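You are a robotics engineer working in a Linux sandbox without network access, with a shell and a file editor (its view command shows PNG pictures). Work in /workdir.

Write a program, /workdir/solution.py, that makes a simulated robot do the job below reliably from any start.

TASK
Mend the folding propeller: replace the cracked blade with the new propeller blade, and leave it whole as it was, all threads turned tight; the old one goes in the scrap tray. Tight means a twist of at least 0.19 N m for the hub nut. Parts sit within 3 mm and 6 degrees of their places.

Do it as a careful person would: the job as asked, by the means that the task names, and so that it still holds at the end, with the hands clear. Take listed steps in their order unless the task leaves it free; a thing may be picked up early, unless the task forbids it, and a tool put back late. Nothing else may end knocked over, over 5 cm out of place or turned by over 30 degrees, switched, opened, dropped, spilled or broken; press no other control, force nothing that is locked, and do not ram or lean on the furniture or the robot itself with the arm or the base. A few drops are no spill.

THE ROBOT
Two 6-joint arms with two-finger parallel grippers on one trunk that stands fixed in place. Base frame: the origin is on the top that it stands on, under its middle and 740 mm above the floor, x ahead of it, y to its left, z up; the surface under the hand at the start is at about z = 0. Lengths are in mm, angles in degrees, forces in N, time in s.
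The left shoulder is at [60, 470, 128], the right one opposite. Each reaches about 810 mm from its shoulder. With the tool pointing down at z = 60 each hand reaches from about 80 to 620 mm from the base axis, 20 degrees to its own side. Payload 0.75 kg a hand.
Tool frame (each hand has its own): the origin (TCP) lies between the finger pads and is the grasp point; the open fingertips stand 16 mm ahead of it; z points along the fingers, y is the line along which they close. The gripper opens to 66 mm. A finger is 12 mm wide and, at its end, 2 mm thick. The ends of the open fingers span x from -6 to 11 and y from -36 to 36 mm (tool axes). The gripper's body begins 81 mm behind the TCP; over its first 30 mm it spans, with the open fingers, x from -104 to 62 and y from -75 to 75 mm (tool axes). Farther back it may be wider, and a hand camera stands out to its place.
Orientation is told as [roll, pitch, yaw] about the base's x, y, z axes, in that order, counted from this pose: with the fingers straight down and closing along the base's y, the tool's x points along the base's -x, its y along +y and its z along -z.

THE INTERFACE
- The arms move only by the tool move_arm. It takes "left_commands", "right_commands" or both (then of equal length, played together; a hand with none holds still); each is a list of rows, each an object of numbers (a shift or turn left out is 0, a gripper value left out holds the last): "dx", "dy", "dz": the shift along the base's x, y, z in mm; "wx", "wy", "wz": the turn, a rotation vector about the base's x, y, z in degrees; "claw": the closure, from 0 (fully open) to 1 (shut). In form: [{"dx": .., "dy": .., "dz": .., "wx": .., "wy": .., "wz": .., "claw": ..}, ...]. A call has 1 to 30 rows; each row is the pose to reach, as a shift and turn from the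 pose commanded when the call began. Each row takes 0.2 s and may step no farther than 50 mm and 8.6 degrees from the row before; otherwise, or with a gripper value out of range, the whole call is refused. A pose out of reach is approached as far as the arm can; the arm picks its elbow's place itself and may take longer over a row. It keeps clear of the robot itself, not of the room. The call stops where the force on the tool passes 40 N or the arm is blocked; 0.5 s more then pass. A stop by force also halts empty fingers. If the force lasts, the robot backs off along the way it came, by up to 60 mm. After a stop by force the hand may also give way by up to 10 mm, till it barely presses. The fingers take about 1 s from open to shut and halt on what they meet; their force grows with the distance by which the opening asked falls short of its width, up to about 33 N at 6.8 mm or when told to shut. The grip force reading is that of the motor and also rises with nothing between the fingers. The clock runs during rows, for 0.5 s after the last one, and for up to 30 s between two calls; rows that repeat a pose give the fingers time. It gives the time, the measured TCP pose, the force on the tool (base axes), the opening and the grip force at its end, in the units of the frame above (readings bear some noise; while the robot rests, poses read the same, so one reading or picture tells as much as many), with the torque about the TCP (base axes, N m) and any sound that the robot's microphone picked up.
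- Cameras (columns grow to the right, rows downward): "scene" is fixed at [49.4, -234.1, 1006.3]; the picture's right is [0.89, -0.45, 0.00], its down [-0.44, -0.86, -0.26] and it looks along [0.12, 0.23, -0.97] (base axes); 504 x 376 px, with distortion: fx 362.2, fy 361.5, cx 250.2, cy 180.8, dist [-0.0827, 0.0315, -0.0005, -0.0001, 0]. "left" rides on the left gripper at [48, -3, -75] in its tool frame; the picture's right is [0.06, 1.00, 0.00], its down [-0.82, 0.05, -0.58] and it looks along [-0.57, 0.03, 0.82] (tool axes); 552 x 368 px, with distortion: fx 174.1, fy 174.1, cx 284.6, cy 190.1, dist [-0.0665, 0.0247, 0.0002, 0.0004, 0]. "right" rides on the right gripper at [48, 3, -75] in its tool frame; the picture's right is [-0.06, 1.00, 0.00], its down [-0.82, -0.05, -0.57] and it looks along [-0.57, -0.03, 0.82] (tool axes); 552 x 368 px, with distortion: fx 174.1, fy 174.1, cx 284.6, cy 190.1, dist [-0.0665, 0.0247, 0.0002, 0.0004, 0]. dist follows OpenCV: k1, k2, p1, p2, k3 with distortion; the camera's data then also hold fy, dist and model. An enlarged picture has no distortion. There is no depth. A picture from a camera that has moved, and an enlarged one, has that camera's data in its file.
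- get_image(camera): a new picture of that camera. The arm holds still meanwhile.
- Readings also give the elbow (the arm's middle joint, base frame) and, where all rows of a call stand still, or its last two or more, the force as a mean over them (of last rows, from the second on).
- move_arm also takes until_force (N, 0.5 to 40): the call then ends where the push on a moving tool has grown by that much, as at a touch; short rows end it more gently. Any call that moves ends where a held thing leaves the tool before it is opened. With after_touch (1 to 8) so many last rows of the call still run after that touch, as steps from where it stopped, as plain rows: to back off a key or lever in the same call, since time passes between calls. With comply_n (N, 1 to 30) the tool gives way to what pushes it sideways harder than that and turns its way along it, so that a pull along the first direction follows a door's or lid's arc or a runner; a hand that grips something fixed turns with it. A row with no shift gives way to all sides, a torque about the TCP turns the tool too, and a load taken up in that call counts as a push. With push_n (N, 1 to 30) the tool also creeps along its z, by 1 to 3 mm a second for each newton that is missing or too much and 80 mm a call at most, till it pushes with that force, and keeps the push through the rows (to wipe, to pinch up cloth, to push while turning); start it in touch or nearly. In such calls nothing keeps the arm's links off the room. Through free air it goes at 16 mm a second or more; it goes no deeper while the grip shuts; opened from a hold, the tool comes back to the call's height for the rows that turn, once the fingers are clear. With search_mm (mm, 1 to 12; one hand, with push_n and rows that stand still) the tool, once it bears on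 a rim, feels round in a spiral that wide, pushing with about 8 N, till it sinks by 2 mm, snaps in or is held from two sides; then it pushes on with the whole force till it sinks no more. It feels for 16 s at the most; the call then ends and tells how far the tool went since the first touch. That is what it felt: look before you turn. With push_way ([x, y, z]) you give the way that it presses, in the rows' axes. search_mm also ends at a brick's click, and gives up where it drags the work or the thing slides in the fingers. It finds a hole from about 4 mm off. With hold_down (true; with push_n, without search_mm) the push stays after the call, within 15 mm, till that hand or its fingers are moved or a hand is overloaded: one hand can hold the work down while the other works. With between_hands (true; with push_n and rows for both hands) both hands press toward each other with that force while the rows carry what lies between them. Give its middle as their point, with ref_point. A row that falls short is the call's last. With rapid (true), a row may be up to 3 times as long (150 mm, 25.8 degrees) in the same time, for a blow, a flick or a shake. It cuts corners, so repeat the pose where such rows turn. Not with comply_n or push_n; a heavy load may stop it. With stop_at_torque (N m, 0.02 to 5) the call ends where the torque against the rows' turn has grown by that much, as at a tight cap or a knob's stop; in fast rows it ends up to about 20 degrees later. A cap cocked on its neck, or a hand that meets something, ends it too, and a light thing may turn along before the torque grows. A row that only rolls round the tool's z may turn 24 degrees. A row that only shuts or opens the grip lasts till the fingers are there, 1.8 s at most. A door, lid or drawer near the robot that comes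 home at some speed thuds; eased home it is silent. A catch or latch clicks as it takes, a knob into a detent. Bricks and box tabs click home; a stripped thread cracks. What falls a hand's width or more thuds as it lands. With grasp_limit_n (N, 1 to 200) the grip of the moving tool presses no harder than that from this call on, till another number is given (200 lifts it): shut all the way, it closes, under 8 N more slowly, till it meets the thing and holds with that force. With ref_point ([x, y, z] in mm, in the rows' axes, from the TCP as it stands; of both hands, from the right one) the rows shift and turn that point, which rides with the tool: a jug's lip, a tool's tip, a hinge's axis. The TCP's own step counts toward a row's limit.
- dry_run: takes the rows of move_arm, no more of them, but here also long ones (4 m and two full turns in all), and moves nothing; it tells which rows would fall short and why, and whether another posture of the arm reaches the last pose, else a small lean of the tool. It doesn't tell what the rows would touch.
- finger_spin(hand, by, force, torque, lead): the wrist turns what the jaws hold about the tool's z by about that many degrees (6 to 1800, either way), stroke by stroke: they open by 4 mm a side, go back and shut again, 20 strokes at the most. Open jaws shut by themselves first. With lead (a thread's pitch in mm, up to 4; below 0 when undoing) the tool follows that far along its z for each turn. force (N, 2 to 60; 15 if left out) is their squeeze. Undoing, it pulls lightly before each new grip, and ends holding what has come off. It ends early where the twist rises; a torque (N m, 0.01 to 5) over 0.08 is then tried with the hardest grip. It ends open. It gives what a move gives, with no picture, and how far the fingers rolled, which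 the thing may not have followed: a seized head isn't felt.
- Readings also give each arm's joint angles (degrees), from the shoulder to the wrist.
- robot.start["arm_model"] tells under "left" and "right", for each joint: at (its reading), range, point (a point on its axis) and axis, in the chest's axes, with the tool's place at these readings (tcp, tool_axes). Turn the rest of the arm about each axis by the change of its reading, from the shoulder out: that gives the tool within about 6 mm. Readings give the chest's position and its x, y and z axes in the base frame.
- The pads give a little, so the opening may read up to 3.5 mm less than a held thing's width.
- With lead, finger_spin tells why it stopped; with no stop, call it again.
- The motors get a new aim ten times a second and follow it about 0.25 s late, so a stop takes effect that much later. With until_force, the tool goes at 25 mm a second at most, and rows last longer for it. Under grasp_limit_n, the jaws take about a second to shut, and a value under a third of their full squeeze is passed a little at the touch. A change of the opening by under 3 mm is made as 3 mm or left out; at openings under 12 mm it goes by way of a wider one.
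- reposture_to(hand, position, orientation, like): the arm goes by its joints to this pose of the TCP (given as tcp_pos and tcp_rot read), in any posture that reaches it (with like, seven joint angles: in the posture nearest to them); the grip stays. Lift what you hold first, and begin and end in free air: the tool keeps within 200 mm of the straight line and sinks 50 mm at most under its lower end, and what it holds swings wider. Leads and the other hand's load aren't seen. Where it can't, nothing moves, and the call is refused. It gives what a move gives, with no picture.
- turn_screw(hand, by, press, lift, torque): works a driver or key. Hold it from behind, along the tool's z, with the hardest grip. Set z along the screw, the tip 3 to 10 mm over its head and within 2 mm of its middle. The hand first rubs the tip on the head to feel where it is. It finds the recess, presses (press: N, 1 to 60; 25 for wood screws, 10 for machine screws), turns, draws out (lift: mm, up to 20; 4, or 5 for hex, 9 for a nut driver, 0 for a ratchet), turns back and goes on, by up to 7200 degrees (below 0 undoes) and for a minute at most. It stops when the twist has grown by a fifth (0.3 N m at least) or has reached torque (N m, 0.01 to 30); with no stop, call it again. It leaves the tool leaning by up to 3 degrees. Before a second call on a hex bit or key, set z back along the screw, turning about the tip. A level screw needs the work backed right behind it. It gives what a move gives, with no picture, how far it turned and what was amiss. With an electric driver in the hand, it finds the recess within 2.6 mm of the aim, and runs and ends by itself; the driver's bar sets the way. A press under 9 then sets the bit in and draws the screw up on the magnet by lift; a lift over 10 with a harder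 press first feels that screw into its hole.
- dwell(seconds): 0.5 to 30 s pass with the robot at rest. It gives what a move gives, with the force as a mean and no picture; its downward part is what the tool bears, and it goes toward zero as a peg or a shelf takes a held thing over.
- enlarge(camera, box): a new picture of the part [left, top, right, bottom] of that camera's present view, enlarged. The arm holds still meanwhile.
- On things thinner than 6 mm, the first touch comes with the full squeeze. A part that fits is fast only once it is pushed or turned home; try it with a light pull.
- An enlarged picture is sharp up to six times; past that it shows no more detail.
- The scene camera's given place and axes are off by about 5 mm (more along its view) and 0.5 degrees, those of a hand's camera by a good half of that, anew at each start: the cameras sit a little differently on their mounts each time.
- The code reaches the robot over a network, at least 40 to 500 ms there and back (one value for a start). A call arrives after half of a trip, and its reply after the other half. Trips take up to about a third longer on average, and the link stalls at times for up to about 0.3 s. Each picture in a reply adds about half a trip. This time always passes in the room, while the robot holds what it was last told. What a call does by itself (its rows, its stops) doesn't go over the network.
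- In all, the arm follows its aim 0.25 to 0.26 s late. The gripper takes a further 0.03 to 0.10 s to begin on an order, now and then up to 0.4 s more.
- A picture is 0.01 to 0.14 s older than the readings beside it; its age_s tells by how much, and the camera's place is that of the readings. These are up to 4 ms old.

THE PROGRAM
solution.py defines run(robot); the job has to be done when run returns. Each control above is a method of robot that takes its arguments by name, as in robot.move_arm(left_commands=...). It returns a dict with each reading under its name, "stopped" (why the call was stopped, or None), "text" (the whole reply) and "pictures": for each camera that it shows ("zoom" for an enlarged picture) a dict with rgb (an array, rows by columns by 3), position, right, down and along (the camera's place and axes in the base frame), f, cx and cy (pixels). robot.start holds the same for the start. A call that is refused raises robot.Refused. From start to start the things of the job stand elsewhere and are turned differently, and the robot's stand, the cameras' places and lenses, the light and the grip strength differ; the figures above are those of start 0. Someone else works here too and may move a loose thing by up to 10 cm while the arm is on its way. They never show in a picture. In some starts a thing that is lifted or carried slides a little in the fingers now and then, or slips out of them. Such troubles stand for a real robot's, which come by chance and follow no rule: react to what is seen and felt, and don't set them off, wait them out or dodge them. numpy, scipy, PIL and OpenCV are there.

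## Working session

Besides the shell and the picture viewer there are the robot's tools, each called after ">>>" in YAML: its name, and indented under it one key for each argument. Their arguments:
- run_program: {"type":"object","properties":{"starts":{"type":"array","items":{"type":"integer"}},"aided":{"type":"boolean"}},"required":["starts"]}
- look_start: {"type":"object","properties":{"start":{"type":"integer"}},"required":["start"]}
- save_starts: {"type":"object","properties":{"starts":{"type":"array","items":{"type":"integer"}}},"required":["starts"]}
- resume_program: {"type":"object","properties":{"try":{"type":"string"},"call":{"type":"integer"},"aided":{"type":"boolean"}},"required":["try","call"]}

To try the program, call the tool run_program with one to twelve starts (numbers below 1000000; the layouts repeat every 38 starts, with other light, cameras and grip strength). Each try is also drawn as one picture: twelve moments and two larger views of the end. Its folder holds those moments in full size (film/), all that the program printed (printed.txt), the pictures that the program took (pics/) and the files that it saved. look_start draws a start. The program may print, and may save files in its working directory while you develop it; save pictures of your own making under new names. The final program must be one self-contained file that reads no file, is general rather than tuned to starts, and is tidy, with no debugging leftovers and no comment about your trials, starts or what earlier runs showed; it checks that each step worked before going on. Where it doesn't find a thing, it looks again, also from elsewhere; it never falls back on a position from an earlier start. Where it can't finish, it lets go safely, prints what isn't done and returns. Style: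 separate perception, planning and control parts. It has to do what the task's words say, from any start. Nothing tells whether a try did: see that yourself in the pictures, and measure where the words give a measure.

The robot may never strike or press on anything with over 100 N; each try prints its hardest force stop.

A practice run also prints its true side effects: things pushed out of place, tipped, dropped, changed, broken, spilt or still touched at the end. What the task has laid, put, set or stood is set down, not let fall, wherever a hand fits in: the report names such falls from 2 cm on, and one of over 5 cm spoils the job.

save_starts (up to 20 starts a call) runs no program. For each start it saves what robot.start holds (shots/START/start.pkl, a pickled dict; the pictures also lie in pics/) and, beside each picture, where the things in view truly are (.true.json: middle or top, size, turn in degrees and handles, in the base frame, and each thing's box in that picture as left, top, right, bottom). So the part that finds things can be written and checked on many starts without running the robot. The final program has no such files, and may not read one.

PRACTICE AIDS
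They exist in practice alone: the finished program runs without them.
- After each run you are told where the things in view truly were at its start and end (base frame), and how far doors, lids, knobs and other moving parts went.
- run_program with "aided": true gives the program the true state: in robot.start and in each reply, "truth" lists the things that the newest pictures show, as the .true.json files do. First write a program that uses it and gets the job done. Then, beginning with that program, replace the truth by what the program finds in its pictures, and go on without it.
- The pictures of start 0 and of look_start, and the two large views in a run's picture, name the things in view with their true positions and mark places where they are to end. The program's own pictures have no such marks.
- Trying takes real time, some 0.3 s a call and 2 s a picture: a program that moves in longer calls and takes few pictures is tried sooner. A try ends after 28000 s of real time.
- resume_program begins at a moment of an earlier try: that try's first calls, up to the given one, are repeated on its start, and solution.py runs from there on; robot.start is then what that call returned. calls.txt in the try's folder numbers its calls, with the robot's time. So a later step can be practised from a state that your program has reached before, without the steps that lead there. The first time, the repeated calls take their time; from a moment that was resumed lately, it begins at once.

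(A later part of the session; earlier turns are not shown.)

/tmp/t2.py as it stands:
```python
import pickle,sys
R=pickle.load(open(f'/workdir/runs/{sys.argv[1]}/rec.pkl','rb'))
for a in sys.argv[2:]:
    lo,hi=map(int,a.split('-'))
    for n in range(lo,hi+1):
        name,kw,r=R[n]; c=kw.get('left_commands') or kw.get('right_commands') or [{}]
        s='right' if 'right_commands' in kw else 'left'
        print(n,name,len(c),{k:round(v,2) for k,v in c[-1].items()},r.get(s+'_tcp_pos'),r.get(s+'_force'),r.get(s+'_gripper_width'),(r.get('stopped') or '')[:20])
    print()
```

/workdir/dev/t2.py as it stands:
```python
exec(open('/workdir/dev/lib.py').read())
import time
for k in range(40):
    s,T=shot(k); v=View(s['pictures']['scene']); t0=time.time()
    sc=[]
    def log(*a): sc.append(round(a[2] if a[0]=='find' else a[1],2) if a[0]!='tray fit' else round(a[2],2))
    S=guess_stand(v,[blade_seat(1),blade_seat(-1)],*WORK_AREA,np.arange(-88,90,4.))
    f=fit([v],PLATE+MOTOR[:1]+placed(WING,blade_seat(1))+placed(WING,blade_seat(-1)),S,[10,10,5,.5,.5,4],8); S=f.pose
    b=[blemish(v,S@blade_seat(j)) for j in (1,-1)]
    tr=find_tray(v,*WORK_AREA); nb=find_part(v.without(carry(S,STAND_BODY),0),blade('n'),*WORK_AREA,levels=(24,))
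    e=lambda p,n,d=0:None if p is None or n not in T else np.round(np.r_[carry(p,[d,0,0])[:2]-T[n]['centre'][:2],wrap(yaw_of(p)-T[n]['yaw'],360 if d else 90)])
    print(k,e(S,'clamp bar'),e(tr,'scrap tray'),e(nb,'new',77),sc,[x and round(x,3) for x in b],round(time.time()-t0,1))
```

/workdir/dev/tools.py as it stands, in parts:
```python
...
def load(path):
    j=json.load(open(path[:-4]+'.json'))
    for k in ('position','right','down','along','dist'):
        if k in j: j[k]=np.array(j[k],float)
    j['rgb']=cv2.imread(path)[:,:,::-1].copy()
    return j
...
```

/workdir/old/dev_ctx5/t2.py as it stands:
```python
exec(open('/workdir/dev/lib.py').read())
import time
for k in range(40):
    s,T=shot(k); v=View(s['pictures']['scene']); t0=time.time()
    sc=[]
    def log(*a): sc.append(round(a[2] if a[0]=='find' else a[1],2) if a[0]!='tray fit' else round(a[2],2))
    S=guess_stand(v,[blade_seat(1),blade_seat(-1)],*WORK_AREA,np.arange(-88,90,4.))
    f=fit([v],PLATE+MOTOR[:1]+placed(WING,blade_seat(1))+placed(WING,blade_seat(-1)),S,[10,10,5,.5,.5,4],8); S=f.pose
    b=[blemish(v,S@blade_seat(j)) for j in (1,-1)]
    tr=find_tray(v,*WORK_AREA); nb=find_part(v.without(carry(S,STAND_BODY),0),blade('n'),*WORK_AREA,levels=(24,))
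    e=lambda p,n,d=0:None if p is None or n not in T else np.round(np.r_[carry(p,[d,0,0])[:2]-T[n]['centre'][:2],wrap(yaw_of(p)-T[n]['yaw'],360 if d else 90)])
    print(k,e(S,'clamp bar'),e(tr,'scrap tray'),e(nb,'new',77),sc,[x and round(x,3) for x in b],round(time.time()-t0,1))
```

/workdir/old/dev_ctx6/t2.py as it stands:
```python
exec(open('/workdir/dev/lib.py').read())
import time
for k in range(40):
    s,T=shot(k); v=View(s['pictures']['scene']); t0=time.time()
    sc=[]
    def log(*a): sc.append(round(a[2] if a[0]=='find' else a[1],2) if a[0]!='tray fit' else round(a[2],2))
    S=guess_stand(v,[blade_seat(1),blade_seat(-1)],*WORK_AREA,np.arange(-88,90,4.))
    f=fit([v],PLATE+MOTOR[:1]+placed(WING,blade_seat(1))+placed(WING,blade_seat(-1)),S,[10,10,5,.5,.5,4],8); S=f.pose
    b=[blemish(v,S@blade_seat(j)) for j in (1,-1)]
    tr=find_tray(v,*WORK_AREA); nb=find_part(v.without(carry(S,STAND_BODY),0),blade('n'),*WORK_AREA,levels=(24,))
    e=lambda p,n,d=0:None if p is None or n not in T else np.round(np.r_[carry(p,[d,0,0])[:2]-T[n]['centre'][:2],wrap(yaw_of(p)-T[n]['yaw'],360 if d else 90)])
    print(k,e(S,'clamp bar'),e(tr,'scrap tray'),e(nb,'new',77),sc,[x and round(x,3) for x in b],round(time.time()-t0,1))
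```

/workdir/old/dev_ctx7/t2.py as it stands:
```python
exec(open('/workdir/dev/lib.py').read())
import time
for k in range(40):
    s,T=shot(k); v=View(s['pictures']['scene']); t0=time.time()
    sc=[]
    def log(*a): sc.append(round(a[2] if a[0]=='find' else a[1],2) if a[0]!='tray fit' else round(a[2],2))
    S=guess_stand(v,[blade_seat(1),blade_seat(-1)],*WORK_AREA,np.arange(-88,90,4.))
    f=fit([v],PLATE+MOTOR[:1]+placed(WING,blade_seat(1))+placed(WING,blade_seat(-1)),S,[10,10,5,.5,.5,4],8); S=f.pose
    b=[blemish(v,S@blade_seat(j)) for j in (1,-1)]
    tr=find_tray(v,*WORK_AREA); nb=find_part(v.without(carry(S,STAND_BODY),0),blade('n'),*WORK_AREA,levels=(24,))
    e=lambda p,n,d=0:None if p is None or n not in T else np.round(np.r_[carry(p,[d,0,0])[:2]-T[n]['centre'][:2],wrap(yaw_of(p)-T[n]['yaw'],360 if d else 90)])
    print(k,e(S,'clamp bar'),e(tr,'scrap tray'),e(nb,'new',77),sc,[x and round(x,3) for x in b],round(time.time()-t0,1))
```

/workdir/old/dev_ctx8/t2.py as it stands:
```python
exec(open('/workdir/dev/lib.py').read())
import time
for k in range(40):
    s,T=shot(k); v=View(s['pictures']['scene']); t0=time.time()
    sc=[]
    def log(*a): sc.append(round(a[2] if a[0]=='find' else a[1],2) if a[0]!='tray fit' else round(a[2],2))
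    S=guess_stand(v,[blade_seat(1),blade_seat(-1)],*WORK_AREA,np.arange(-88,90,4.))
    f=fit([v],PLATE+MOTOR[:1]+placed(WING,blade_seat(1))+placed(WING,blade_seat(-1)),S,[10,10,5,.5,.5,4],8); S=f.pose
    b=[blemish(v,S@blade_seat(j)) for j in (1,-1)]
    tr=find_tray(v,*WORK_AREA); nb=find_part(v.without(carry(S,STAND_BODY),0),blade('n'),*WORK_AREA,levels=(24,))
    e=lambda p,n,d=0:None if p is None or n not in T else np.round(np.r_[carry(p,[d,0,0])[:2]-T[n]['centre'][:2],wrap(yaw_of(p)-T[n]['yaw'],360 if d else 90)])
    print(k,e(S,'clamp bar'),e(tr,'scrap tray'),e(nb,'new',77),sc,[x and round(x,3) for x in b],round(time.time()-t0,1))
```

```bash
cd /workdir; cat dev/p6*.py; cat dev/dbg.py dev/flip.py
```

```text
# ============================================================================
# Control: what a hand can do
# ============================================================================

HUB_OUTLINE = lathe([(33, 38), (14, 85)])
FINGERTIPS = np.array([(-1.2, 0, 16), (9.0, 0, 16)])
PLAIN = 0.12
GAUGE_SPOTS, SURVEY_HEIGHT = [(0, 70), (50, 70), (0, 150), (50, 190)], 185.0
LIGHT_GRIP, STROKE = 8.0, 143.0
DOUBLE_STROKE_LEAD = 2 * STROKE / 360 * THREAD_PITCH
# Twists as the wrist reads them, in N m; its own friction adds about 0.05.
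SNUG_TWIST, ENOUGH_TWIST, FULL_TWIST = 0.16, 0.29, 0.34


class Hand(Arm):
    """An arm with its camera at the bench. 'load' is the part that it holds, 'held' that part's pose in the tool."""

    def __init__(self, link, side, bench):
        super().__init__(link, side)
        self.bench, self.load, self.held = bench, None, None
        self.home_yaw = -90.0 * self.sign
        self.rest_pose = tool_pose((330, 470 * self.sign, 270))

    # --- Seeing ---

    def see(self, *close):
        """A wide view, and an enlarged one of each set of points."""
        wide = self.look()
        views = [wide] + [self.link.look_closer(self.side, wide, points) for points in close]
        for view in views:
            self.hide_fingers(view)
        return views

    def gauge_camera(self):
        """Measures how the camera sits on the hand, from a spot where nothing dark lies behind the fingers."""
        fits = []
        for x, y in GAUGE_SPOTS:
            self.travel(within_reach(self, self.over_stand(x, y * self.sign, SURVEY_HEIGHT)))
            fits.append(self.fit_fingers())
            if fits[-1].support > 0.85:
                break
        found = max(fits, key=lambda found: found.support)
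        if found.support < 0.5:
            raise Trouble(f"the {self.side} hand does not see its fingers")
        self.mount = inverse(found.pose) @ self.mount

    def past_load(self, view):
        for body in self.load.bodies if self.load else []:
            view = view.without(carry(self.load_pose, body))
        return view

    def take_bearing(self, views, guess=None):
        """Corrects the hand's pose, and the views' cameras, by the stand's landmarks."""
        stand, shape = self.bench.stand, self.bench.landmarks()
        clear = [self.past_load(view) for view in views]
        near, far = ([3, 3, 3, 1, 1, 1], 5), ([15, 15, 15, 4, 4, 4], 14)
        for spread, reach in (near, far) if guess is None else (far,):
            found = fit(clear, shape, stand if guess is None else guess, spread, reach)
            log('bearing', gap(stand @ inverse(found.pose) @ self.pose, self.pose), found.support, found.count, found.doubt); keep('bearing', clear[-1], (shape, found.pose))  #DBG
            if found.count > 70 and found.support > 0.3:
                correction = stand @ inverse(found.pose)
                self.set_true_pose(correction @ self.pose)
                for view in views:
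                    view.camera = correction @ view.camera
                return
        raise Trouble(f"the {self.side} hand does not see the stand")

    @property
    def load_pose(self):
        return self.pose @ self.held

    def has_grip(self):
        return abs(self.opening - self.load.width) < 4.0

    def check_grip(self):
        if not self.has_grip():
            raise Trouble(f"the {self.load.name} is not in the fingers")

    def measure_load(self, views):
        """Measures how the part lies in the fingers. A turn in them counts only where it is plainly seen."""
        self.check_grip()
        views = [view.within(self.pose) for view in views]
        found = self.load.fit(views, self.held, [3, 1, 3, 1, 4 if self.load.period else 1.5, 1], 5)
        if found.doubt[4] > max(0.45, abs(gap(found.pose, self.held)[4]) / 5):
            log('   unsure', gap(found.pose, self.held), found.support, found.doubt[4])  #DBG
            found = self.load.fit(views, self.held, [3, 1, 3, 0.3, 0.3, 0.3], 5)
        log('load', self.load.name, six(found.pose), gap(found.pose, self.held), found.support, found.count, found.doubt); keep('load', views[-1], (self.load.shape, found.pose)); truth(self.load.name)  #DBG
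        if found.support < 0.2:
            raise Trouble(f"the {self.load.name} is not seen in the fingers")
        self.held = found.pose

    def load_outline(self):
        return carry(self.load_pose, self.load.bodies[0])

    def study_hub(self):
        """Takes a close bearing at the hub, and measures the load if there is one."""
        outline = carry(self.bench.stand, HUB_OUTLINE)
        views = self.see(np.vstack([outline, self.load_outline()]) if self.load else outline)
        if self.load:
            self.measure_load(views)
        self.take_bearing(views)
        return views

    def measure_seat(self, part, views, *heights):
        """A part's pose on the stand, if it is on its pin or shaft near one of these heights; else None."""
        seat = self.bench.stand @ part.seat
        fits = [part.fit(views, at_height(seat, height), [0.3, 0.3, 4, 0.7, 0.7, 2], 5) for height in heights]
        found = max(fits, key=lambda found: found.count)
        log('seat', part.name, heights, gap(found.pose, at_height(seat, 0)), found.support, found.count); keep('seat', views[-1], (part.shape, found.pose))  #DBG
        return found.pose if found.support > 0.2 and norm(gap(found.pose, seat)[:2]) < 2.5 else None

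    def spot(self, part):
        """Finds a part below the hand, near where it was. Tells whether it has kept its place."""
        part.lost = True
        found = self.bench.find(self.see()[0], part, part.pose[:3, 3], 170 if part.is_blade else 130, part.fallen)
        if found is None:
            raise Trouble(f"the {part.name} is not where it was")
        was, part.pose, part.lost = part.pose, facing(part, found, yaw_of(part.pose)), False
        return norm(gap(part.pose, was)[:2]) < 20 and norm(gap(part.pose, was)[3:]) < 15

    def look_over(self, part):
        self.open_to(FULL_OPENING)
        middle = carry(part.pose, part.points.mean(0))
        self.travel(within_reach(self, tool_pose((*middle[:2], CARRY_HEIGHT + 20), self.home_yaw)))
        self.spot(part)

    def see_which_way_up(self, part):
        """Looks at a loose blade from its sides, till it is plain which way up it lies."""
        self.open_to(FULL_OPENING)
        evidence = 0.0
        for tool in plan_side_views(self, self.bench, part):
            self.travel(tool)
            close = self.see(carry(part.pose, 1.1 * part.points - 10 * X))[1]
            evidence += uprightness([self.bench.without_its_like(close, part)], part.pose)
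            if abs(evidence) > PLAIN:
                break
        part.shape = INVERTED_BLADE if evidence < -PLAIN else BLADE

    def look_on_stand(self, part):
        """Tells whether a part is on its pin or shaft, and notes how high."""
        self.open_to(FULL_OPENING)
        self.travel(within_reach(self, self.over_stand(0, part.seat[1, 3], CARRY_HEIGHT + 10)))
        self.take_bearing(self.see())
        views = self.study_hub()
        place = self.measure_seat(part, views, *np.arange(part.seat[2, 3], part.mouth, 6.0))
        if place is None or place[2, 3] > part.mouth:
            return False
        if part.period:
            miss = gap(part.fit(views, place, [4, 4, 8, 8, 8, 4], 10).pose, self.bench.stand @ part.seat)
            log('on stand', miss)  #DBG
            if norm(miss[:2]) > 2.5 or norm(miss[3:]) > 4:
                return False
        self.bench.mount(part, max(place[2, 3], part.seat[2, 3]))
        return True

    # --- Going about ---

    def travel(self, goal, height=CARRY_HEIGHT):
        """Rises clear of the things on the table, goes over the goal by the clearest way, and sinks to it."""
        start = self.pose
        if norm(gap(goal, start)[:2]) < 15 and norm(gap(goal, start)[3:]) < 20:
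            return self.move(goal, pace=12)
        ends = [within_reach(self, at_height(p, max(p[2, 3], height))) for p in (start, goal)]
        route = plan_route(self, self.bench.room, *ends, self.load_points())[1] if self.bench.room else ends[1:]
        self.move(ends[0], *route, goal)

    def load_points(self):
        return carry(self.held, self.load.points[::6]) if self.load else np.zeros((0, 3))

    def retire(self):
        if norm(gap(self.rest_pose, self.pose)[:3]) > 40:
            self.travel(self.rest_pose)

    def over_stand(self, x, y, z):
        return self.bench.stand @ tool_pose((x, y, z), self.home_yaw)

    def come_free(self):
        """After a trouble: keeps a load that is free and firmly held, else opens; then rises straight up."""
        self.anchor()
        part = self.load
        if part and (part.mounted or not self.has_grip()):
            self.load, part.lost, part.fallen = None, True, True
            part.pose = self.pose @ self.held
        if not self.load and self.opening < FULL_OPENING - 4:
            self.open_to(max(self.opening, part.width if part else 0) + 14)
        if self.pose[2, 3] < CARRY_HEIGHT - 5:
            self.move(within_reach(self, at_height(self.pose, CARRY_HEIGHT)), pace=4, free=False)

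    # --- Taking and leaving ---

    def grasp(self, part, grip):
        """Comes down on a part from close above and shuts the fingers on it."""
        goal = part.pose @ grip
        self.move(shifted(goal, 12 * Z), pace=10)
        self.settle(shifted(goal, 12 * Z), 1.5, angle=1.0, tries=2)
        self.move(goal, pace=4)
        self.settle(goal, 1.0, angle=1.0, tries=4)
        self.close_on(part)

    def close_on(self, part):
        self.send([self.slack_aim()])
        self.load, self.held = part, inverse(self.pose) @ part.pose
        self.shut()
        self.held = inverse(self.pose) @ part.pose
        self.held[1, 3] = 0.0
        st(self, 'shut on ' + part.name)  #DBG
        self.check_grip()

    def release(self):
        """Opens the fingers round the load, and notes where it was left."""
        part = self.load
        part.pose, self.load = self.load_pose, None
        self.send([self.slack_aim()])
        self.open_to(part.width + 16)
        self.move(shifted(self.pose, 35 * Z), pace=8)

    def take_from_stand(self, part, grip):
        self.open_to(part.width + 18)
        above = shifted(part.pose @ grip, 32 * Z)
        self.travel(at_height(above, max(above[2, 3], CARRY_HEIGHT)))
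        self.take_bearing(self.see())
        self.move(above, pace=12)
        self.study_hub()
        self.grasp(part, grip)
        self.lift_off()

    def lift_off(self):
        """Draws the load straight up, off its pin or shaft."""
        part = self.load
        self.move(shifted(self.pose, (part.tip + 9 - self.load_pose[2, 3]) * Z), pace=3, free=False)
        st(self, 'lifted')  #DBG
        part.mounted = False
        self.study_hub()
        if self.load_pose[2, 3] < part.tip - 2:
            raise Trouble(f"the {part.name} did not come off")

    def take_from_table(self, part, grip):
        """Takes a loose part, unless it turns out to lie elsewhere; then it only notes the new place."""
        self.open_to(FULL_OPENING)
        self.travel(shifted(part.pose @ grip, 65 * Z))
        if not self.spot(part):
            return
        part.lost = True
        self.open_to(part.width + 20)
        self.move(shifted(part.pose @ grip, 30 * Z), pace=10)
        views = self.see(carry(part.pose, 1.6 * part.bodies[0]))
        found = part.fit(views, part.pose, [5, 5, 4, 5, 5, 4] if tilt_of(part.pose) > 4 else [4, 4, 3, 1.5, 1.5, 3], 7)
        log('close', part.name, six(found.pose), gap(found.pose, part.pose), found.support, found.count, found.doubt); keep('close', views[-1], (part.shape, found.pose))  #DBG
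        if found.support < 0.4:
            raise Trouble(f"the {part.name} is not where it was")
        part.pose = facing(part, found.pose, yaw_of(part.pose))
        self.grasp(part, grip)
        part.lost = part.fallen = False
        self.move(shifted(self.pose, 20 * Z), pace=5, free=False)
        self.measure_load(self.see(self.load_outline()))

    def turn_over(self):
        """Stands the blade on its tip, and lays it down the other way up while its root turns in a light grip."""
        part = self.load
        swing, descent, place = plan_turnover(self, self.bench)
        self.travel(swing[0])
        self.load, part.pose, part.lost, part.fallen = None, place, True, True
        self.move(*swing[1:], pace=12, free=False)
        self.look(); st(self, 'over'); truth('propeller')  #DBG
        self.shut(LIGHT_GRIP)
        self.move(*descent[:-1], shifted(descent[-1], 12 * Z), pace=8, free=False)
        self.look(); st(self, 'laid'); truth('propeller')  #DBG
        self.touch_down(descent[-1])
        self.load, self.held, part.shape = part, inverse(self.pose) @ place, BLADE
        self.release()

    def drag(self, part, tool, shift):
        """Draws or pushes a flat part over the table with the tips of the shut fingers."""
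        part.lost = True
        self.shut()
        self.travel(shifted(tool, 15 * Z))
        self.settle(shifted(tool, 15 * Z), 1.5, angle=1.5, tries=2)
        pressing = self.touch_down(tool)
        st(self, 'drag from'); truth(part.name.split()[-1])  #DBG
        self.move(pressing, shifted(pressing, shift), pace=4, free=False)
        st(self, 'drag to'); truth(part.name.split()[-1])  #DBG
        self.move(shifted(tool, shift + 30 * Z), pace=6, free=False)
        part.pose = shifted(part.pose, shift)

    def holds_askew(self):
        return not self.load.period and tilt_of(self.held) < 165

    def can_bring(self, places):
        return any(effort(self, place @ inverse(self.held)) < MOST_EFFORT for place in places)

    def put_down(self, place):
        """Lowers the load till it, or else the fingertips, rest on what is under this pose."""
        self.travel(shifted(place, 25 * Z) @ inverse(self.held))
        self.measure_load(self.see(self.load_outline()))
        goal = place @ inverse(self.held)
        floor, tips = carry(place, self.load.points)[:, 2].min(), carry(goal, FINGERTIPS)[:, 2].min()
        goal = shifted(goal, max(floor - tips, 0) * Z)
        self.move(shifted(goal, 6 * Z), pace=8)
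        self.move(shifted(goal, -2.5 * Z), pace=2.5, free=False)
        st(self, 'down')  #DBG
        self.check_grip()
        self.release()

    def spot_tray(self):
        """Carries the blade to beside the tray, where it does not hide it. Tells where the tray is, or None."""
        start, tray = at_height(self.pose, CARRY_HEIGHT), self.bench.tray
        goals = [at_height(place @ pose((-55, side, 0)) @ inverse(self.held), CARRY_HEIGHT)
                 for place in tray_places(tray) if self.can_bring([place]) for side in (-70, 70)]
        if not goals:
            raise Trouble("the scrap tray is out of reach")
        self.travel(min(goals, key=lambda goal: plan_route(self, self.bench.room, start, goal, self.load_points())[0]))
        return find_tray(self.past_load(self.see()[0]), tray[:3, 3], 130)

    # --- Fitting ---

    def holding_at(self, height, offset=(0, 0)):
        """The tool's pose that has the load over its seat, with its underside at this height."""
        seat = shifted(at_height(self.load.seat, height), (*offset, 0))
        return self.bench.stand @ seat @ inverse(self.held)

    def load_miss(self, height, offset=(0, 0)):
        return gap(self.holding_at(height, offset) @ self.held, self.load_pose)

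    def line_up(self, height, offset):
        for _ in range(4):
            self.settle(self.holding_at(height, offset), 0.4, self.held[:3, 3], 0.8)
            self.study_hub()
            miss = self.load_miss(height, offset)
            log('line up', miss)  #DBG
            if norm(miss[:2]) < (0.9 if self.load.is_blade else 0.6) and abs(miss[2]) < 2 and norm(miss[3:]) < 2:
                return

    def slide_on(self):
        """Brings the load over its pin or shaft, and some millimetres down it."""
        part = self.load
        self.travel(self.holding_at(SHAFT_TOP + 14))
        self.study_hub()
        for height in np.arange(part.mouth + 6, SHAFT_TOP + 8, 14.0)[:2][::-1]:
            self.move(self.holding_at(height), pace=6)
            self.study_hub()
        for offset in [(0, 0), (0, 0), (0, 1), (0, -1), (1, 0), (-1, 0)]:
            self.move(self.holding_at(part.mouth + 3, offset), pace=2)
            self.line_up(part.mouth + 3, offset)
            self.move(self.holding_at(part.mouth - 5.5, offset), pace=1.2, free=False)
            self.study_hub()
            miss = self.load_miss(part.mouth)
            st(self, 'slid'); log('   miss', miss)  #DBG
            if miss[2] > 2.2 and norm(miss[:2]) < 3:
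                return
            self.move(self.holding_at(part.mouth + 4), pace=2, free=False)
        raise Trouble(f"the {part.name} does not go on")

    def press_home(self, height, most, slack):
        """Pushes the load down to this height, within the slack, aiming up to 'most' mm beyond it."""
        for beyond in np.arange(2, most + 1, 3):
            self.move(self.holding_at(height - beyond), pace=2, free=False)
            st(self, 'pressed'); log('   miss', self.load_miss(height))  #DBG
            self.check_grip()
            if self.load_pose[2, 3] < height + 1.2 and (most < 10 or self.link.readings.get("heard")):
                return
        if self.load_pose[2, 3] > height + slack + 1:
            raise Trouble(f"the {self.load.name} does not go down to its seat")

    def check_seat(self, part, height, slack):
        """Makes sure that a part that was let go sits at this height, within the slack, and points the right way."""
        part.lost = True
        place = self.measure_seat(part, self.study_hub(), height)
        if place is None or abs(place[2, 3] - height) > slack or abs(gap(place, self.bench.stand @ part.seat)[5]) > 4:
            raise Trouble(f"the {part.name} is not on its seat")
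        self.bench.mount(part, height)
        part.lost = False

    # --- Turning the nut ---

    def nut_grip(self, rise=0.0):
        return self.over_stand(0, 0, self.nut_height + self.bench.nut.grip[2] + rise)

    @property
    def nut_height(self):
        return self.bench.nut.pose[2, 3]

    def rolled(self, aim, angle):
        """An aim with the wrist rolled this far, in the way in which it has room."""
        return aim @ flat_pose((0, 0, 0), -self.sign * angle)

    def straddle_nut(self):
        """Puts the open fingers round the nut, on its axis."""
        self.open_to(self.bench.nut.width + 18)
        self.travel(self.nut_grip(30))
        self.study_hub()
        self.move(self.nut_grip(1), pace=5)
        self.follow_nut(0.0)

    def follow_nut(self, rise):
        """Measures the nut's height, which has changed by about this much, and brings the fingers level with it."""
        nut = self.bench.nut
        place = self.measure_seat(nut, self.study_hub(), np.clip(self.nut_height + rise, NUT_SEAT, THREAD_START))
        if place is None:
            raise Trouble("the hub nut is not seen on the shaft")
        self.bench.mount(nut, place[2, 3])
        self.settle(self.nut_grip(), 2.0, angle=1.2, tries=3)

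    def spin_nut(self, way):
        """Two quick strokes on the nut; way is +1 to undo it, -1 to run it down. Tells how far it rose."""
        start, opened = self.nut_height, self.bench.nut.width + 10
        aim = self.slack_aim(self.nut_grip(way * DOUBLE_STROKE_LEAD / 2))
        self.send([aim])
        out = [self.rolled(aim, STROKE * k / 6) for k in range(7)]
        shut_out = way == self.sign
        aims = out + out[::-1] if shut_out else out[1:] + out[::-1] + out[:1]
        openings = [0.0] * 7 + [opened] * 7 if shut_out else [opened] * 6 + [0.0] * 7 + [opened]
        self.send(aims * 2, openings * 2)
        st(self, 'strokes')  #DBG
        self.follow_nut(way * DOUBLE_STROKE_LEAD)
        return self.nut_height - start

    def twist_nut(self):
        """One slow clockwise stroke, which ends once the nut is tight. Tells the hardest twist that it held."""
        opened, aim = self.bench.nut.width + 10, self.slack_aim(self.nut_grip())
        start, end = (STROKE, 0.0) if self.sign > 0 else (0.0, STROKE)
        self.send([aim] + [self.rolled(aim, start * k / 6) for k in range(1, 7)], [opened] * 7)
        self.shut()
        angle, twists = start, [0.0, 0.0]
        while angle != end and min(twists[-2:]) < FULL_TWIST:
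            step = 14.0 if max(twists[-2:]) < SNUG_TWIST else 4.0 if twists[-1] < FULL_TWIST else 1.0
            angle += np.clip(end - angle, -step, step)
            self.send([self.rolled(aim, angle)] * 2)
            twists.append(self.reading("torque")[2])
            if max(twists) > ENOUGH_TWIST and max(twists[-3:]) < max(twists) - 0.05:
                break
        log('twists', np.array(twists), 'w', self.opening)  #DBG
        self.open_to(opened)
        self.send([self.rolled(aim, angle * k / 6) for k in range(5, -1, -1)])
        self.follow_nut(-abs(angle - start) / 360 * THREAD_PITCH)
        return max(map(min, zip(twists, twists[1:])))

    def unscrew(self):
        """Turns the nut till it is at the top of its thread and rises no more."""
        self.straddle_nut()
        for _ in range(14):
            if self.spin_nut(1) < DOUBLE_STROKE_LEAD / 2 and self.nut_height > THREAD_START - 1.2:
                return
        raise Trouble("the hub nut does not come loose")

    def screw_tight(self):
        """Runs the nut down and tightens it: to the full twist or, where the fingers slip, twice to enough."""
        self.straddle_nut()
        for _ in range(14):
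            if self.nut_height < NUT_SEAT + 1.1:
                break
            self.spin_nut(-1)
        else:
            raise Trouble("the hub nut does not run down")
        twists = [0.0, 0.0]
        while len(twists) < 9 and twists[-1] < FULL_TWIST and twists[-2] < ENOUGH_TWIST:
            twists = sorted([*twists, self.twist_nut()])
        if twists[-1] < ENOUGH_TWIST or self.nut_height > NUT_SEAT + 1.0:
            raise Trouble("the hub nut does not come tight")
import pickle, os, glob, json, time, traceback
np.set_printoptions(precision=2, suppress=True, linewidth=170)
_LOG=open('log.txt','w'); _N=[0]; _REC=[]; _L=[None]; _T=[0.0]
REPLAY=None
KEEP=True
def log(*a):
    _LOG.write(f"#{_N[0]} "+' '.join(f'{x:.2f}' if isinstance(x,(float,np.floating)) else str(x) for x in a)+'\n'); _LOG.flush()
def six(p):
    R=p[:3,:3]
    if R[2,2]<0: R=R@FINGERS_DOWN
    return np.r_[p[:3,3],Rotation.from_matrix(R).as_euler('xyz',degrees=True)]
def _pack(r):
    r=dict(r); r['pictures']={k:{**v,'rgb':cv2.imencode('.png',np.asarray(v['rgb'],np.uint8))[1].tobytes()} for k,v in (r.get('pictures') or {}).items()}
    return r
def _unpack(r):
    r=dict(r); r['pictures']={k:{**v,'rgb':cv2.imdecode(np.frombuffer(v['rgb'],np.uint8),1)} for k,v in (r.get('pictures') or {}).items()}
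    return r
class Rec:
    def __init__(self,robot):
        self.robot=robot; self.old=[]; self.Refused=robot.Refused
        self.start=robot.start
        if REPLAY:
            old=pickle.load(open(f'/workdir/runs/{REPLAY[0]}/rec.pkl','rb'))
            self.start=_unpack(old[0][2]); self.old=old[1:REPLAY[1]+1]
        _REC.append(('start',{},_pack(self.start))); _L[0]=self.start
    def __getattr__(self,name):
        def f(**kw):
            if self.old:
                n,k,r=self.old.pop(0); assert n==name,(n,name,_N[0])
                r=_unpack(r)
            else:
                try: r=getattr(self.robot,name)(**kw)
                except self.Refused as e:
                    log('REFUSED',name,e); raise
            _N[0]+=1; _L[0]=r; _REC.append((name,kw,_pack(r))); _T[0]=r.get('time',_T[0])
            if r.get('stopped'): log('STOPPED',name,r['stopped'][:110])
            for l in r['text'].split('\n'):
                if l.startswith('heard'): log(l)
            return r
        return f
def st(a,tag=''):
    log(tag,a.side,six(a.pose),'F',a.reading('force'),'T',a.reading('torque'),'w',a.opening,'g',a.reading('grasp_force'),'t',_T[0])
def truth(*names):
    for t in _L[0].get('truth') or []:
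        if 'centre' in t and any(n in t['name'] for n in names): log('   truth',t['name'],t['centre'],t['yaw'],t['tilt'])
def extra(r): log('   text:',' | '.join(l for l in r['text'].split('\n') if not l.startswith(('left','right','chest','time'))))
def keep(tag,view,*items):
    if not KEEP: return
    im=np.clip(view.image,0,255).astype(np.uint8)[:,:,::-1].copy()
    im[view.hidden>0]=im[view.hidden>0]*0.7+np.array([40,0,0])
    v=copy.copy(view); v.image=np.clip(v.image,0,255).astype(np.uint8)
    if KEEP==2 or KEEP is True: pickle.dump((v.__dict__,[p for s,p in items]),open(f'v{_N[0]:03d}_{tag}.pkl','wb'))
    for shape,place in items:
        for c in shape:
            pts=c.outline(carry(inverse(place),view.camera[:3,3]))[0]
            if len(pts):
                for u in view.pixels(carry(place,pts))[::2]:
                    if abs(u).max()<2000: cv2.circle(im,tuple(np.round(u*8).astype(int)),5,(255,0,255),-1,cv2.LINE_AA,3)
    cv2.imwrite(f'v{_N[0]:03d}_{tag}.png',im)
def done(): pickle.dump(_REC,open('rec.pkl','wb'))

_run=run
def run(robot):
    try: _run(robot)
    except Exception:
        log(traceback.format_exc()); print(traceback.format_exc())
    finally: done()
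# dev hook: turns the upright new blade over first
_F=[True]
Part.inverted=property(lambda s: s.shape is INVERTED_BLADE or (s.name=='new blade' and _F[0]))
_turn=Hand.turn_over
def turn_over(s):
    try: _turn(s)
    finally: _F[0]=False
Hand.turn_over=turn_over
```

```bash
cd /workdir; python3 /tmp/t2.py 044_start125 146-160; python3 - <<'E'
import pickle
R=pickle.load(open('/workdir/runs/044_start125/rec.pkl','rb'))
for n in range(150,158):
    name,kw,r=R[n]
    print(n,name,'|',' | '.join(l for l in r['text'].split('\n') if not l.startswith(('left','chest')))[:900])
E
cat runs/044_start125/printed.txt | head -30
```

```text
146 get_image 1 {} None None None 
147 enlarge 1 {} None None None 
148 move_arm 20 {'dx': -88.9, 'dy': -199.63, 'dz': 26.87, 'wx': 3.3, 'wy': -5.02, 'wz': 85.36} [73.5, -233.8, 132.7] [2.6, 12.9, -0.6] 17.5 
149 get_image 1 {} None None None 
150 move_arm 10 {'dx': 40.24, 'dy': -69.75, 'dz': -98.19, 'wx': -1.39, 'wy': -0.73, 'wz': -0.47} [113.3, -305.0, 41.5] [-2.5, 0.2, 8.5] 17.5 
151 get_image 1 {} None None None 
152 enlarge 1 {} None None None 
153 move_arm 4 {'dx': 0.47, 'dy': -1.3, 'dz': -19.63, 'wx': -0.37, 'wy': 0.56, 'wz': -0.28} [114.5, -304.5, 24.0] [-2.8, -5.0, 26.3] 17.5 
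154 move_arm 6 {'dx': -0.66, 'dy': -1.41, 'dz': -9.67, 'wx': -0.37, 'wy': 0.33, 'wz': -0.57} [114.6, -304.2, 23.8] [-5.3, -9.2, 29.2] 17.2 
155 reposture_to 1 {} [334.1, 481.3, 282.6] [-1.9, 0.5, -0.1] 40.2 
156 reposture_to 1 {} [334.1, 481.5, 282.4] [4.2, 0.8, 0.7] 40.2 
157 move_arm 1 {'dx': 0.0, 'dy': 0.0, 'dz': 0.0, 'wx': 0.0, 'wy': 0.0, 'wz': 0.0, 'claw': 0.18} [334.3, 481.4, 282.3] [9.7, -1.1, 5.4] 54.2 
158 reposture_to 1 {} [334.3, 481.5, 282.3] [9.9, -1.7, 4.6] 54.2 
159 move_arm 28 {'dx': -1.62, 'dy': 4.32, 'dz': 107.19, 'wx': 1.62, 'wy': 0.23, 'wz': 1.45} [112.7, -297.6, 125.5] [-0.1, 3.7, -9.0] 17.2 
160 move_arm 7 {'dx': -49.08, 'dy': 68.37, 'dz': -5.02, 'wx': -3.22, 'wy': 1.03, 'wz': -0.23} [65.9, -231.3, 124.7] [1.1, -9.4, -0.8] 17.2 

150 move_arm | time: 278.3 | right_tcp_pos: [113.3, -305.0, 41.5] | right_tcp_rot: [-2.0, -2.7, 170.0] | right_force: [-2.5, 0.2, 8.5] | right_torque: [-0.4, 0.1, 0.05] | right_gripper_width: 17.5 | right_grasp_force: 32.8 | right_joint angles: [68.6, -24.1, 0.0, 152.2, 3.9, 50.4, -103.8] | right_elbow: [35.0, -533.1, 425.9] | right joints allow a turn about the tool's z of: [280.0, -70.0]
151 get_image | taken
152 enlarge | 5.96 times; it has an f, cx and cy of its own
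153 move_arm | time: 280.9 | right_tcp_pos: [114.5, -304.5, 24.0] | right_tcp_rot: [-2.0, -2.8, 170.0] | right_force: [-2.8, -5.0, 26.3] | right_torque: [-0.67, -0.04, 0.08] | right_gripper_width: 17.5 | right_grasp_force: 32.8 | right_joint angles: [68.2, -20.3, 0.0, 153.9, 4.4, 45.1, -104.8] | right_elbow: [42.0, -515.1, 430.1] | right joints allow a turn about the tool's z of: [280.0, -70.0]
154 move_arm | time: 282.1 | right_tcp_pos: [114.6, -304.2, 23.8] | right_tcp_rot: [-2.1, -3.0, 169.8] | right_force: [-5.3, -9.2, 29.2] | right_torque: [-0.51, -0.12, 0.14] | right_gripper_width: 17.2 | right_grasp_force: 33.2 | right_joint angles: [68.0, -20.3, 0.0, 153.9, 4.7, 45.0, -105.1] | right_elbow: [42.0, -515.1, 430.1] | right hand out of reach, approached as far as the arm can: row 2 (row 2: the arm would meet the robot's body; short by 3.0 mm and 0.0 degrees) | right joints allow a turn about the tool's z of: [280.0, -70.0]
155 reposture_to | time: 283.2 | right_tcp_pos: [114.8, -303.6, 24.0] | right_tcp_rot: [-2.3, -3.0, 169.7] | right_force: [-2.1, -5.7, 5.6] | right_torque: [0.16, -0.41, 0.06] | right_gripper_width: 17.2 | right_grasp_force: 33.5 | right_joint angles: [67.9, -20.3, 0.0, 153.9, 4.8, 44.9, -105.2] | right_elbow: [42.0, -515.1, 430.1]
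156 reposture_to | time: 284.2 | right_tcp_pos: [114.6, -303.2, 24.1] | right_tcp_rot: [-2.3, -3.1, 169.7] | right_force: [-1.2, -3.6, 1.3] | right_torque: [-0.13, -0.11, 0.06] | right_gripper_width: 17.2 | right_grasp_force: 32.7 | right_joint angles: [67.9, -20.3, 0.0, 153.8, 4.9, 45.0, -105.3] | right_elbow: [42.0, -515.1, 430.1]
157 move_arm | time: 285.4 | right_tcp_pos: [114.6, -303.2, 24.1] | right_tcp_rot: [-2.3, -3.2, 169.7] | right_force: [-0.7, -2.9, -0.1] | right_mean force: [-1.19, -3.71, 1.11] | right_torque: [-0.09, -0.05, 0.05] | right_gripper_width: 17.2 | right_grasp_force: 32.7 | right_joint angles: [67.9, -20.3, 0.0, 153.8, 5.0, 44.9, -105.3] | right_elbow: [42.0, -515.1, 430.1]
Could not put the cracked blade in the scrap tray: the right arm did not get there: out of reach.
Could not put the cracked blade in the scrap tray: the right arm did not get there: out of reach.
Could not put the cracked blade in the scrap tray: the right arm did not get there: stopped in row 3 (right hand): the force on the tool passed its limit at 40 N (the readings are from after the stop); the commanded pose is now the measured one.
Could not put the cracked blade in the scrap tray: the right arm did not get there: stopped in row 3 (right hand): the force on the tool passed its limit at 40 N (the readings are from after the stop); the commanded pose is now the measured one.
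Could not put the cracked blade in the scrap tray: the right arm did not get there: stopped in row 3 (right hand): the force on the tool passed its limit at 47 N (the readings are from after the stop); the commanded pose is now the measured one.
Could not put the cracked blade in the scrap tray: the right arm did not get there: stopped in row 3 (right hand): the force on the tool passed its limit at 53 N (the readings are from after the stop); the commanded pose is now the measured one.
Could not put the cracked blade in the scrap tray: the right arm did not get there: stopped in row 3 (right hand): the force on the tool passed its limit at 52 N (the readings are from after the stop); the commanded pose is now the measured one.
Not done: put the cracked blade in the scrap tray; fit the new blade; keep the good blade in its place; fit the clamp bar; start the hub nut; turn the hub nut tight; press the spinner on.
```

```bash
cd /workdir; for s in 117 118 123 127 124; do echo == $s; head -5 runs/044_start$s/printed.txt; python3 - <<E
import pickle
R=pickle.load(open('/workdir/runs/044_start$s/rec.pkl','rb'))
c=0
for n,(name,kw,r) in enumerate(R):
    if 'out of reach' in r['text'] or r.get('stopped'):
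        print(n,name,'|',' | '.join(l for l in r['text'].split('\n') if not l.startswith(('chest')))[:1100]); c+=1
        if c>1: break
E
done
```

```text
== 117
Could not fit the new blade: the left arm did not get there: out of reach.
Could not fit the new blade: the left arm did not get there: out of reach.
Could not fit the new blade: the left arm did not get there: out of reach.
Could not fit the new blade: the left arm did not get there: out of reach.
Could not fit the new blade: the left arm did not get there: out of reach.
177 move_arm | time: 309.3 | left_tcp_pos: [198.2, 376.5, 54.8] | left_tcp_rot: [2.4, -21.5, -6.9] | left_force: [-2.6, 1.0, 11.4] | left_torque: [0.36, 0.25, 0.21] | left_gripper_width: 38.0 | left_grasp_force: 0.1 | left_joint angles: [55.2, -38.6, 0.0, 160.6, -23.9, 47.8, 63.3] | left_elbow: [-20.0, 584.9, 400.1] | left hand out of reach, approached as far as the arm can: row 2 (row 2: the arm would meet the robot's body; short by 5.0 mm and 0.0 degrees) | right_tcp_pos: [327.2, -468.1, 278.9] | right_tcp_rot: [-0.6, -1.3, 3.6] | right_force: [4.0, -0.9, 0.5] | right_torque: [0.05, -0.04, -0.01] | right_gripper_width: 65.5 | right_grasp_force: 0.1 | right_joint angles: [0.8, -17.6, 0.0, 98.7, -0.5, 97.6, -3.0] | right_elbow: [25.9, -470.1, 432.0] | left joints allow a turn about the tool's z of: [50.0, 0.0]
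194 move_arm | time: 343.2 | left_tcp_pos: [198.0, 376.8, 54.8] | left_tcp_rot: [2.7, -21.8, -7.6] | left_force: [-3.0, 2.0, 12.7] | left_torque: [0.39, 0.29, 0.17] | left_gripper_width: 38.0 | left_grasp_force: 0.1 | left_joint angles: [55.7, -38.9, 0.0, 160.9, -24.5, 47.9, 63.6] | left_elbow: [-20.1, 587.0, 399.1] | left hand out of reach, approached as far as the arm can: row 2 (row 2: the arm would meet the robot's body; short by 5.0 mm and 0.0 degrees) | right_tcp_pos: [325.1, -469.1, 280.3] | right_tcp_rot: [-0.6, -1.7, 3.6] | right_force: [3.4, 0.1, 0.4] | right_torque: [0.06, 0.02, 0.02] | right_gripper_width: 65.5 | right_grasp_force: 0.1 | right_joint angles: [0.6, -18.1, 0.0, 98.9, -0.6, 97.6, -3.1] | right_elbow: [23.2, -470.1, 432.1] | left joints allow a turn about the tool's z of: [50.0, 0.0]
== 118
Could not fit the new blade: the left arm did not get there: out of reach.
Could not fit the new blade: the left arm did not get there: out of reach.
Could not fit the new blade: the left arm did not get there: out of reach.
Could not fit the new blade: the left arm did not get there: out of reach.
Could not fit the new blade: the left arm did not get there: out of reach.
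171 move_arm | time: 284.9 | left_tcp_pos: [205.6, 400.5, 66.4] | left_tcp_rot: [-3.9, -17.9, 20.0] | left_force: [-4.4, 2.1, 8.5] | left_torque: [0.19, 0.28, 0.13] | left_gripper_width: 38.0 | left_grasp_force: 0.1 | left_joint angles: [43.0, -41.3, 0.0, 158.4, -17.8, 52.3, 71.9] | left_elbow: [-52.0, 574.2, 393.0] | left hand out of reach, approached as far as the arm can: row 1 (row 1: the arm would meet the robot's body; short by 5.0 mm and 0.0 degrees) | right_tcp_pos: [330.9, -469.9, 269.3] | right_tcp_rot: [3.2, -3.2, 1.6] | right_force: [-2.3, 0.6, -0.6] | right_torque: [-0.04, 0.0, 0.01] | right_gripper_width: 65.7 | right_grasp_force: 0.0 | right_joint angles: [-2.5, -18.2, 0.0, 101.2, 3.4, 94.1, -3.8] | right_elbow: [23.0, -467.9, 431.9] | left joints allow a turn about the tool's z of: [80.0, 0.0]
187 move_arm | time: 316.5 | left_tcp_pos: [205.2, 402.2, 68.1] | left_tcp_rot: [-4.2, -17.7, 20.7] | left_force: [-5.5, 1.1, 9.1] | left_torque: [0.34, 0.21, 0.06] | left_gripper_width: 38.0 | left_grasp_force: 0.1 | left_joint angles: [42.2, -42.0, 0.0, 158.3, -17.2, 52.9, 71.3] | left_elbow: [-56.1, 575.0, 391.1] | left hand out of reach, approached as far as the arm can: row 1 (row 1: the arm would meet the robot's body; short by 6.0 mm and 0.0 degrees) | right_tcp_pos: [331.1, -470.1, 272.3] | right_tcp_rot: [3.0, -3.7, 1.6] | right_force: [2.0, -1.5, -1.3] | right_torque: [0.09, -0.19, 0.07] | right_gripper_width: 65.7 | right_grasp_force: 0.0 | right_joint angles: [-2.4, -18.4, 0.0, 100.8, 3.2, 94.2, -3.8] | right_elbow: [22.0, -468.0, 430.8] | left joints allow a turn about the tool's z of: [70.0, 0.0]
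== 123
Could not fit the new blade: the left arm did not get there: out of reach.
Could not fit the new blade: the left arm did not get there: out of reach.
Could not fit the new blade: the left arm did not get there: out of reach.
Could not fit the new blade: the left arm did not get there: out of reach.
Could not fit the new blade: the left arm did not get there: out of reach.
172 move_arm | time: 293.6 | left_tcp_pos: [141.0, 356.3, 81.8] | left_tcp_rot: [0.7, -19.5, -34.0] | left_force: [-4.8, 4.8, 9.8] | left_torque: [0.4, 0.03, 0.11] | left_gripper_width: 37.9 | left_grasp_force: 0.1 | left_joint angles: [72.5, -53.5, 0.0, 159.8, -14.6, 59.5, 44.4] | left_elbow: [-2.1, 666.0, 354.0] | left hand out of reach, approached as far as the arm can: row 3 (row 3: the arm would meet the robot's body; short by 9.0 mm and 1.0 degrees) | right_tcp_pos: [336.9, -463.4, 275.2] | right_tcp_rot: [2.0, 1.4, 0.1] | right_force: [-1.8, 0.0, 0.3] | right_torque: [0.05, -0.01, 0.05] | right_gripper_width: 66.0 | right_grasp_force: 0.0 | right_joint angles: [-0.1, -14.1, 0.0, 96.3, 2.0, 99.3, 0.1] | right_elbow: [45.0, -469.9, 433.0] | left joints allow a turn about the tool's z of: [50.0, 0.0]
185 move_arm | time: 320.4 | left_tcp_pos: [142.1, 355.7, 79.7] | left_tcp_rot: [1.0, -19.7, -34.0] | left_force: [-4.4, 3.7, 9.3] | left_torque: [0.4, 0.01, 0.11] | left_gripper_width: 37.9 | left_grasp_force: 0.0 | left_joint angles: [72.7, -52.9, 0.0, 160.1, -15.1, 58.7, 45.1] | left_elbow: [-0.0, 664.1, 356.9] | left hand out of reach, approached as far as the arm can: row 3 (row 3: the arm would meet the robot's body; short by 6.0 mm and 1.0 degrees) | right_tcp_pos: [336.8, -463.0, 276.6] | right_tcp_rot: [2.0, 1.2, -0.3] | right_force: [2.3, 0.6, 1.2] | right_torque: [-0.02, -0.05, 0.01] |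 right_gripper_width: 66.0 | right_grasp_force: 0.1 | right_joint angles: [0.0, -14.2, 0.0, 96.0, 2.1, 99.4, 0.6] | right_elbow: [44.0, -469.8, 433.0] | left joints allow a turn about the tool's z of: [50.0, 0.0]
== 127
Could not take the clamp bar off: the left arm did not get there: stopped in row 15 (left hand): the held thing left the tool; the commanded pose is now the measured one.
Could not fit the new blade: the left hand cannot reach [ 83. 219. 135.].
Could not fit the new blade: the left hand cannot reach [ 83. 220. 136.].
Could not fit the new blade: the left hand cannot reach [ 84. 220. 135.].
Could not fit the new blade: the left hand cannot reach [ 84. 220. 136.].
121 move_arm | time: 211.1 | left_tcp_pos: [167.5, -10.4, 110.9] | left_tcp_rot: [5.8, 2.0, -93.1] | left_force: [-2.1, 13.6, -5.1] | left_torque: [-0.4, 0.0, -0.02] | left_gripper_width: 0.0 | left_grasp_force: 23.2 | left_joint angles: [79.9, 29.3, 0.0, 70.5, -6.2, 80.9, -12.4] | left_elbow: [94.9, 274.1, 361.1] | right_tcp_pos: [321.7, -480.0, 268.9] | right_tcp_rot: [-1.0, 1.4, -1.7] | right_force: [0.0, -0.7, -0.2] | right_torque: [-0.03, 0.02, 0.04] | right_gripper_width: 66.1 | right_grasp_force: 0.0 | right_joint angles: [-1.5, -17.0, 0.0, 100.1, -1.0, 98.4, 0.1] | right_elbow: [29.0, -469.1, 432.1] | left joints allow a turn about the tool's z of: [160.0, -180.0] | stopped in row 15 (left hand): the held thing left the tool; the commanded pose is now the measured one
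== 124
Could not take the clamp bar off: the right arm did not get there: stopped in row 5 (right hand): the force on the tool passed its limit at 44 N (the readings are from after the stop); the commanded pose is now the measured one.
Could not take the clamp bar off: the right arm did not get there: stopped in row 3 (right hand): the force on the tool passed its limit at 47 N (the readings are from after the stop); the commanded pose is now the measured one.
Could not take the clamp bar off: the right arm did not get there: stopped in row 4 (right hand): the force on the tool passed its limit at 52 N (the readings are from after the stop); the commanded pose is now the measured one.
Could not take the clamp bar off: the right arm did not get there: stopped in row 3 (right hand): the force on the tool passed its limit at 44 N (the readings are from after the stop); the commanded pose is now the measured one.
Could not take the clamp bar off: the right arm did not get there: stopped in row 3 (right hand): the force on the tool passed its limit at 62 N (the readings are from after the stop); the commanded pose is now the measured one.
126 move_arm | time: 214.8 | left_tcp_pos: [336.2, 457.5, 278.1] | left_tcp_rot: [-2.6, -0.8, -1.4] | left_force: [-0.2, -0.7, -0.5] | left_torque: [-0.01, 0.02, 0.01] | left_gripper_width: 65.9 | left_grasp_force: 0.1 | left_joint angles: [0.7, -15.6, 0.0, 97.0, 2.7, 97.8, -0.4] | left_elbow: [36.8, 470.0, 432.9] | right_tcp_pos: [66.9, -289.6, 18.3] | right_tcp_rot: [0.2, -2.6, 94.5] | right_force: [0.0, 0.7, 1.7] | right_torque: [0.13, -0.01, -0.04] | right_gripper_width: 23.3 | right_grasp_force: 33.1 | right_joint angles: [87.2, -18.5, 0.0, 153.9, 0.8, 42.1, -8.0] | right_elbow: [58.1, -509.0, 431.0] | right joints allow a turn about the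 tool's z of: [70.0, -50.0] | stops so far: 1, the hardest at 44 N | stopped in row 5 (right hand): the force on the tool passed its limit at 44 N (the readings are from after the stop); the commanded pose is now the measured one
135 move_arm | time: 230.8 | left_tcp_pos: [336.4, 457.5, 280.8] | left_tcp_rot: [-2.5, -1.2, -1.4] | left_force: [1.0, -1.2, 2.1] | left_torque: [0.08, 0.33, 0.03] | left_gripper_width: 65.9 | left_grasp_force: 0.2 | left_joint angles: [0.7, -15.7, 0.0, 96.7, 2.6, 97.9, -0.4] | left_elbow: [36.0, 470.0, 433.1] | right_tcp_pos: [66.2, -288.8, 18.4] | right_tcp_rot: [0.7, -3.1, 94.1] | right_force: [-1.7, 0.8, 3.0] | right_torque: [0.1, -0.15, -0.01] | right_gripper_width: 23.3 | right_grasp_force: 33.2 | right_joint angles: [86.9, -18.7, 0.0, 154.1, 1.5, 41.7, -8.4] | right_elbow: [58.1, -510.1, 431.1] | right joints allow a turn about the tool's z of: [70.0, -50.0] | stops so far: 2, the hardest at 47 N | stopped in row 3 (right hand): the force on the tool passed its limit at 47 N (the readings are from after the stop); the commanded pose is now the measured one
```

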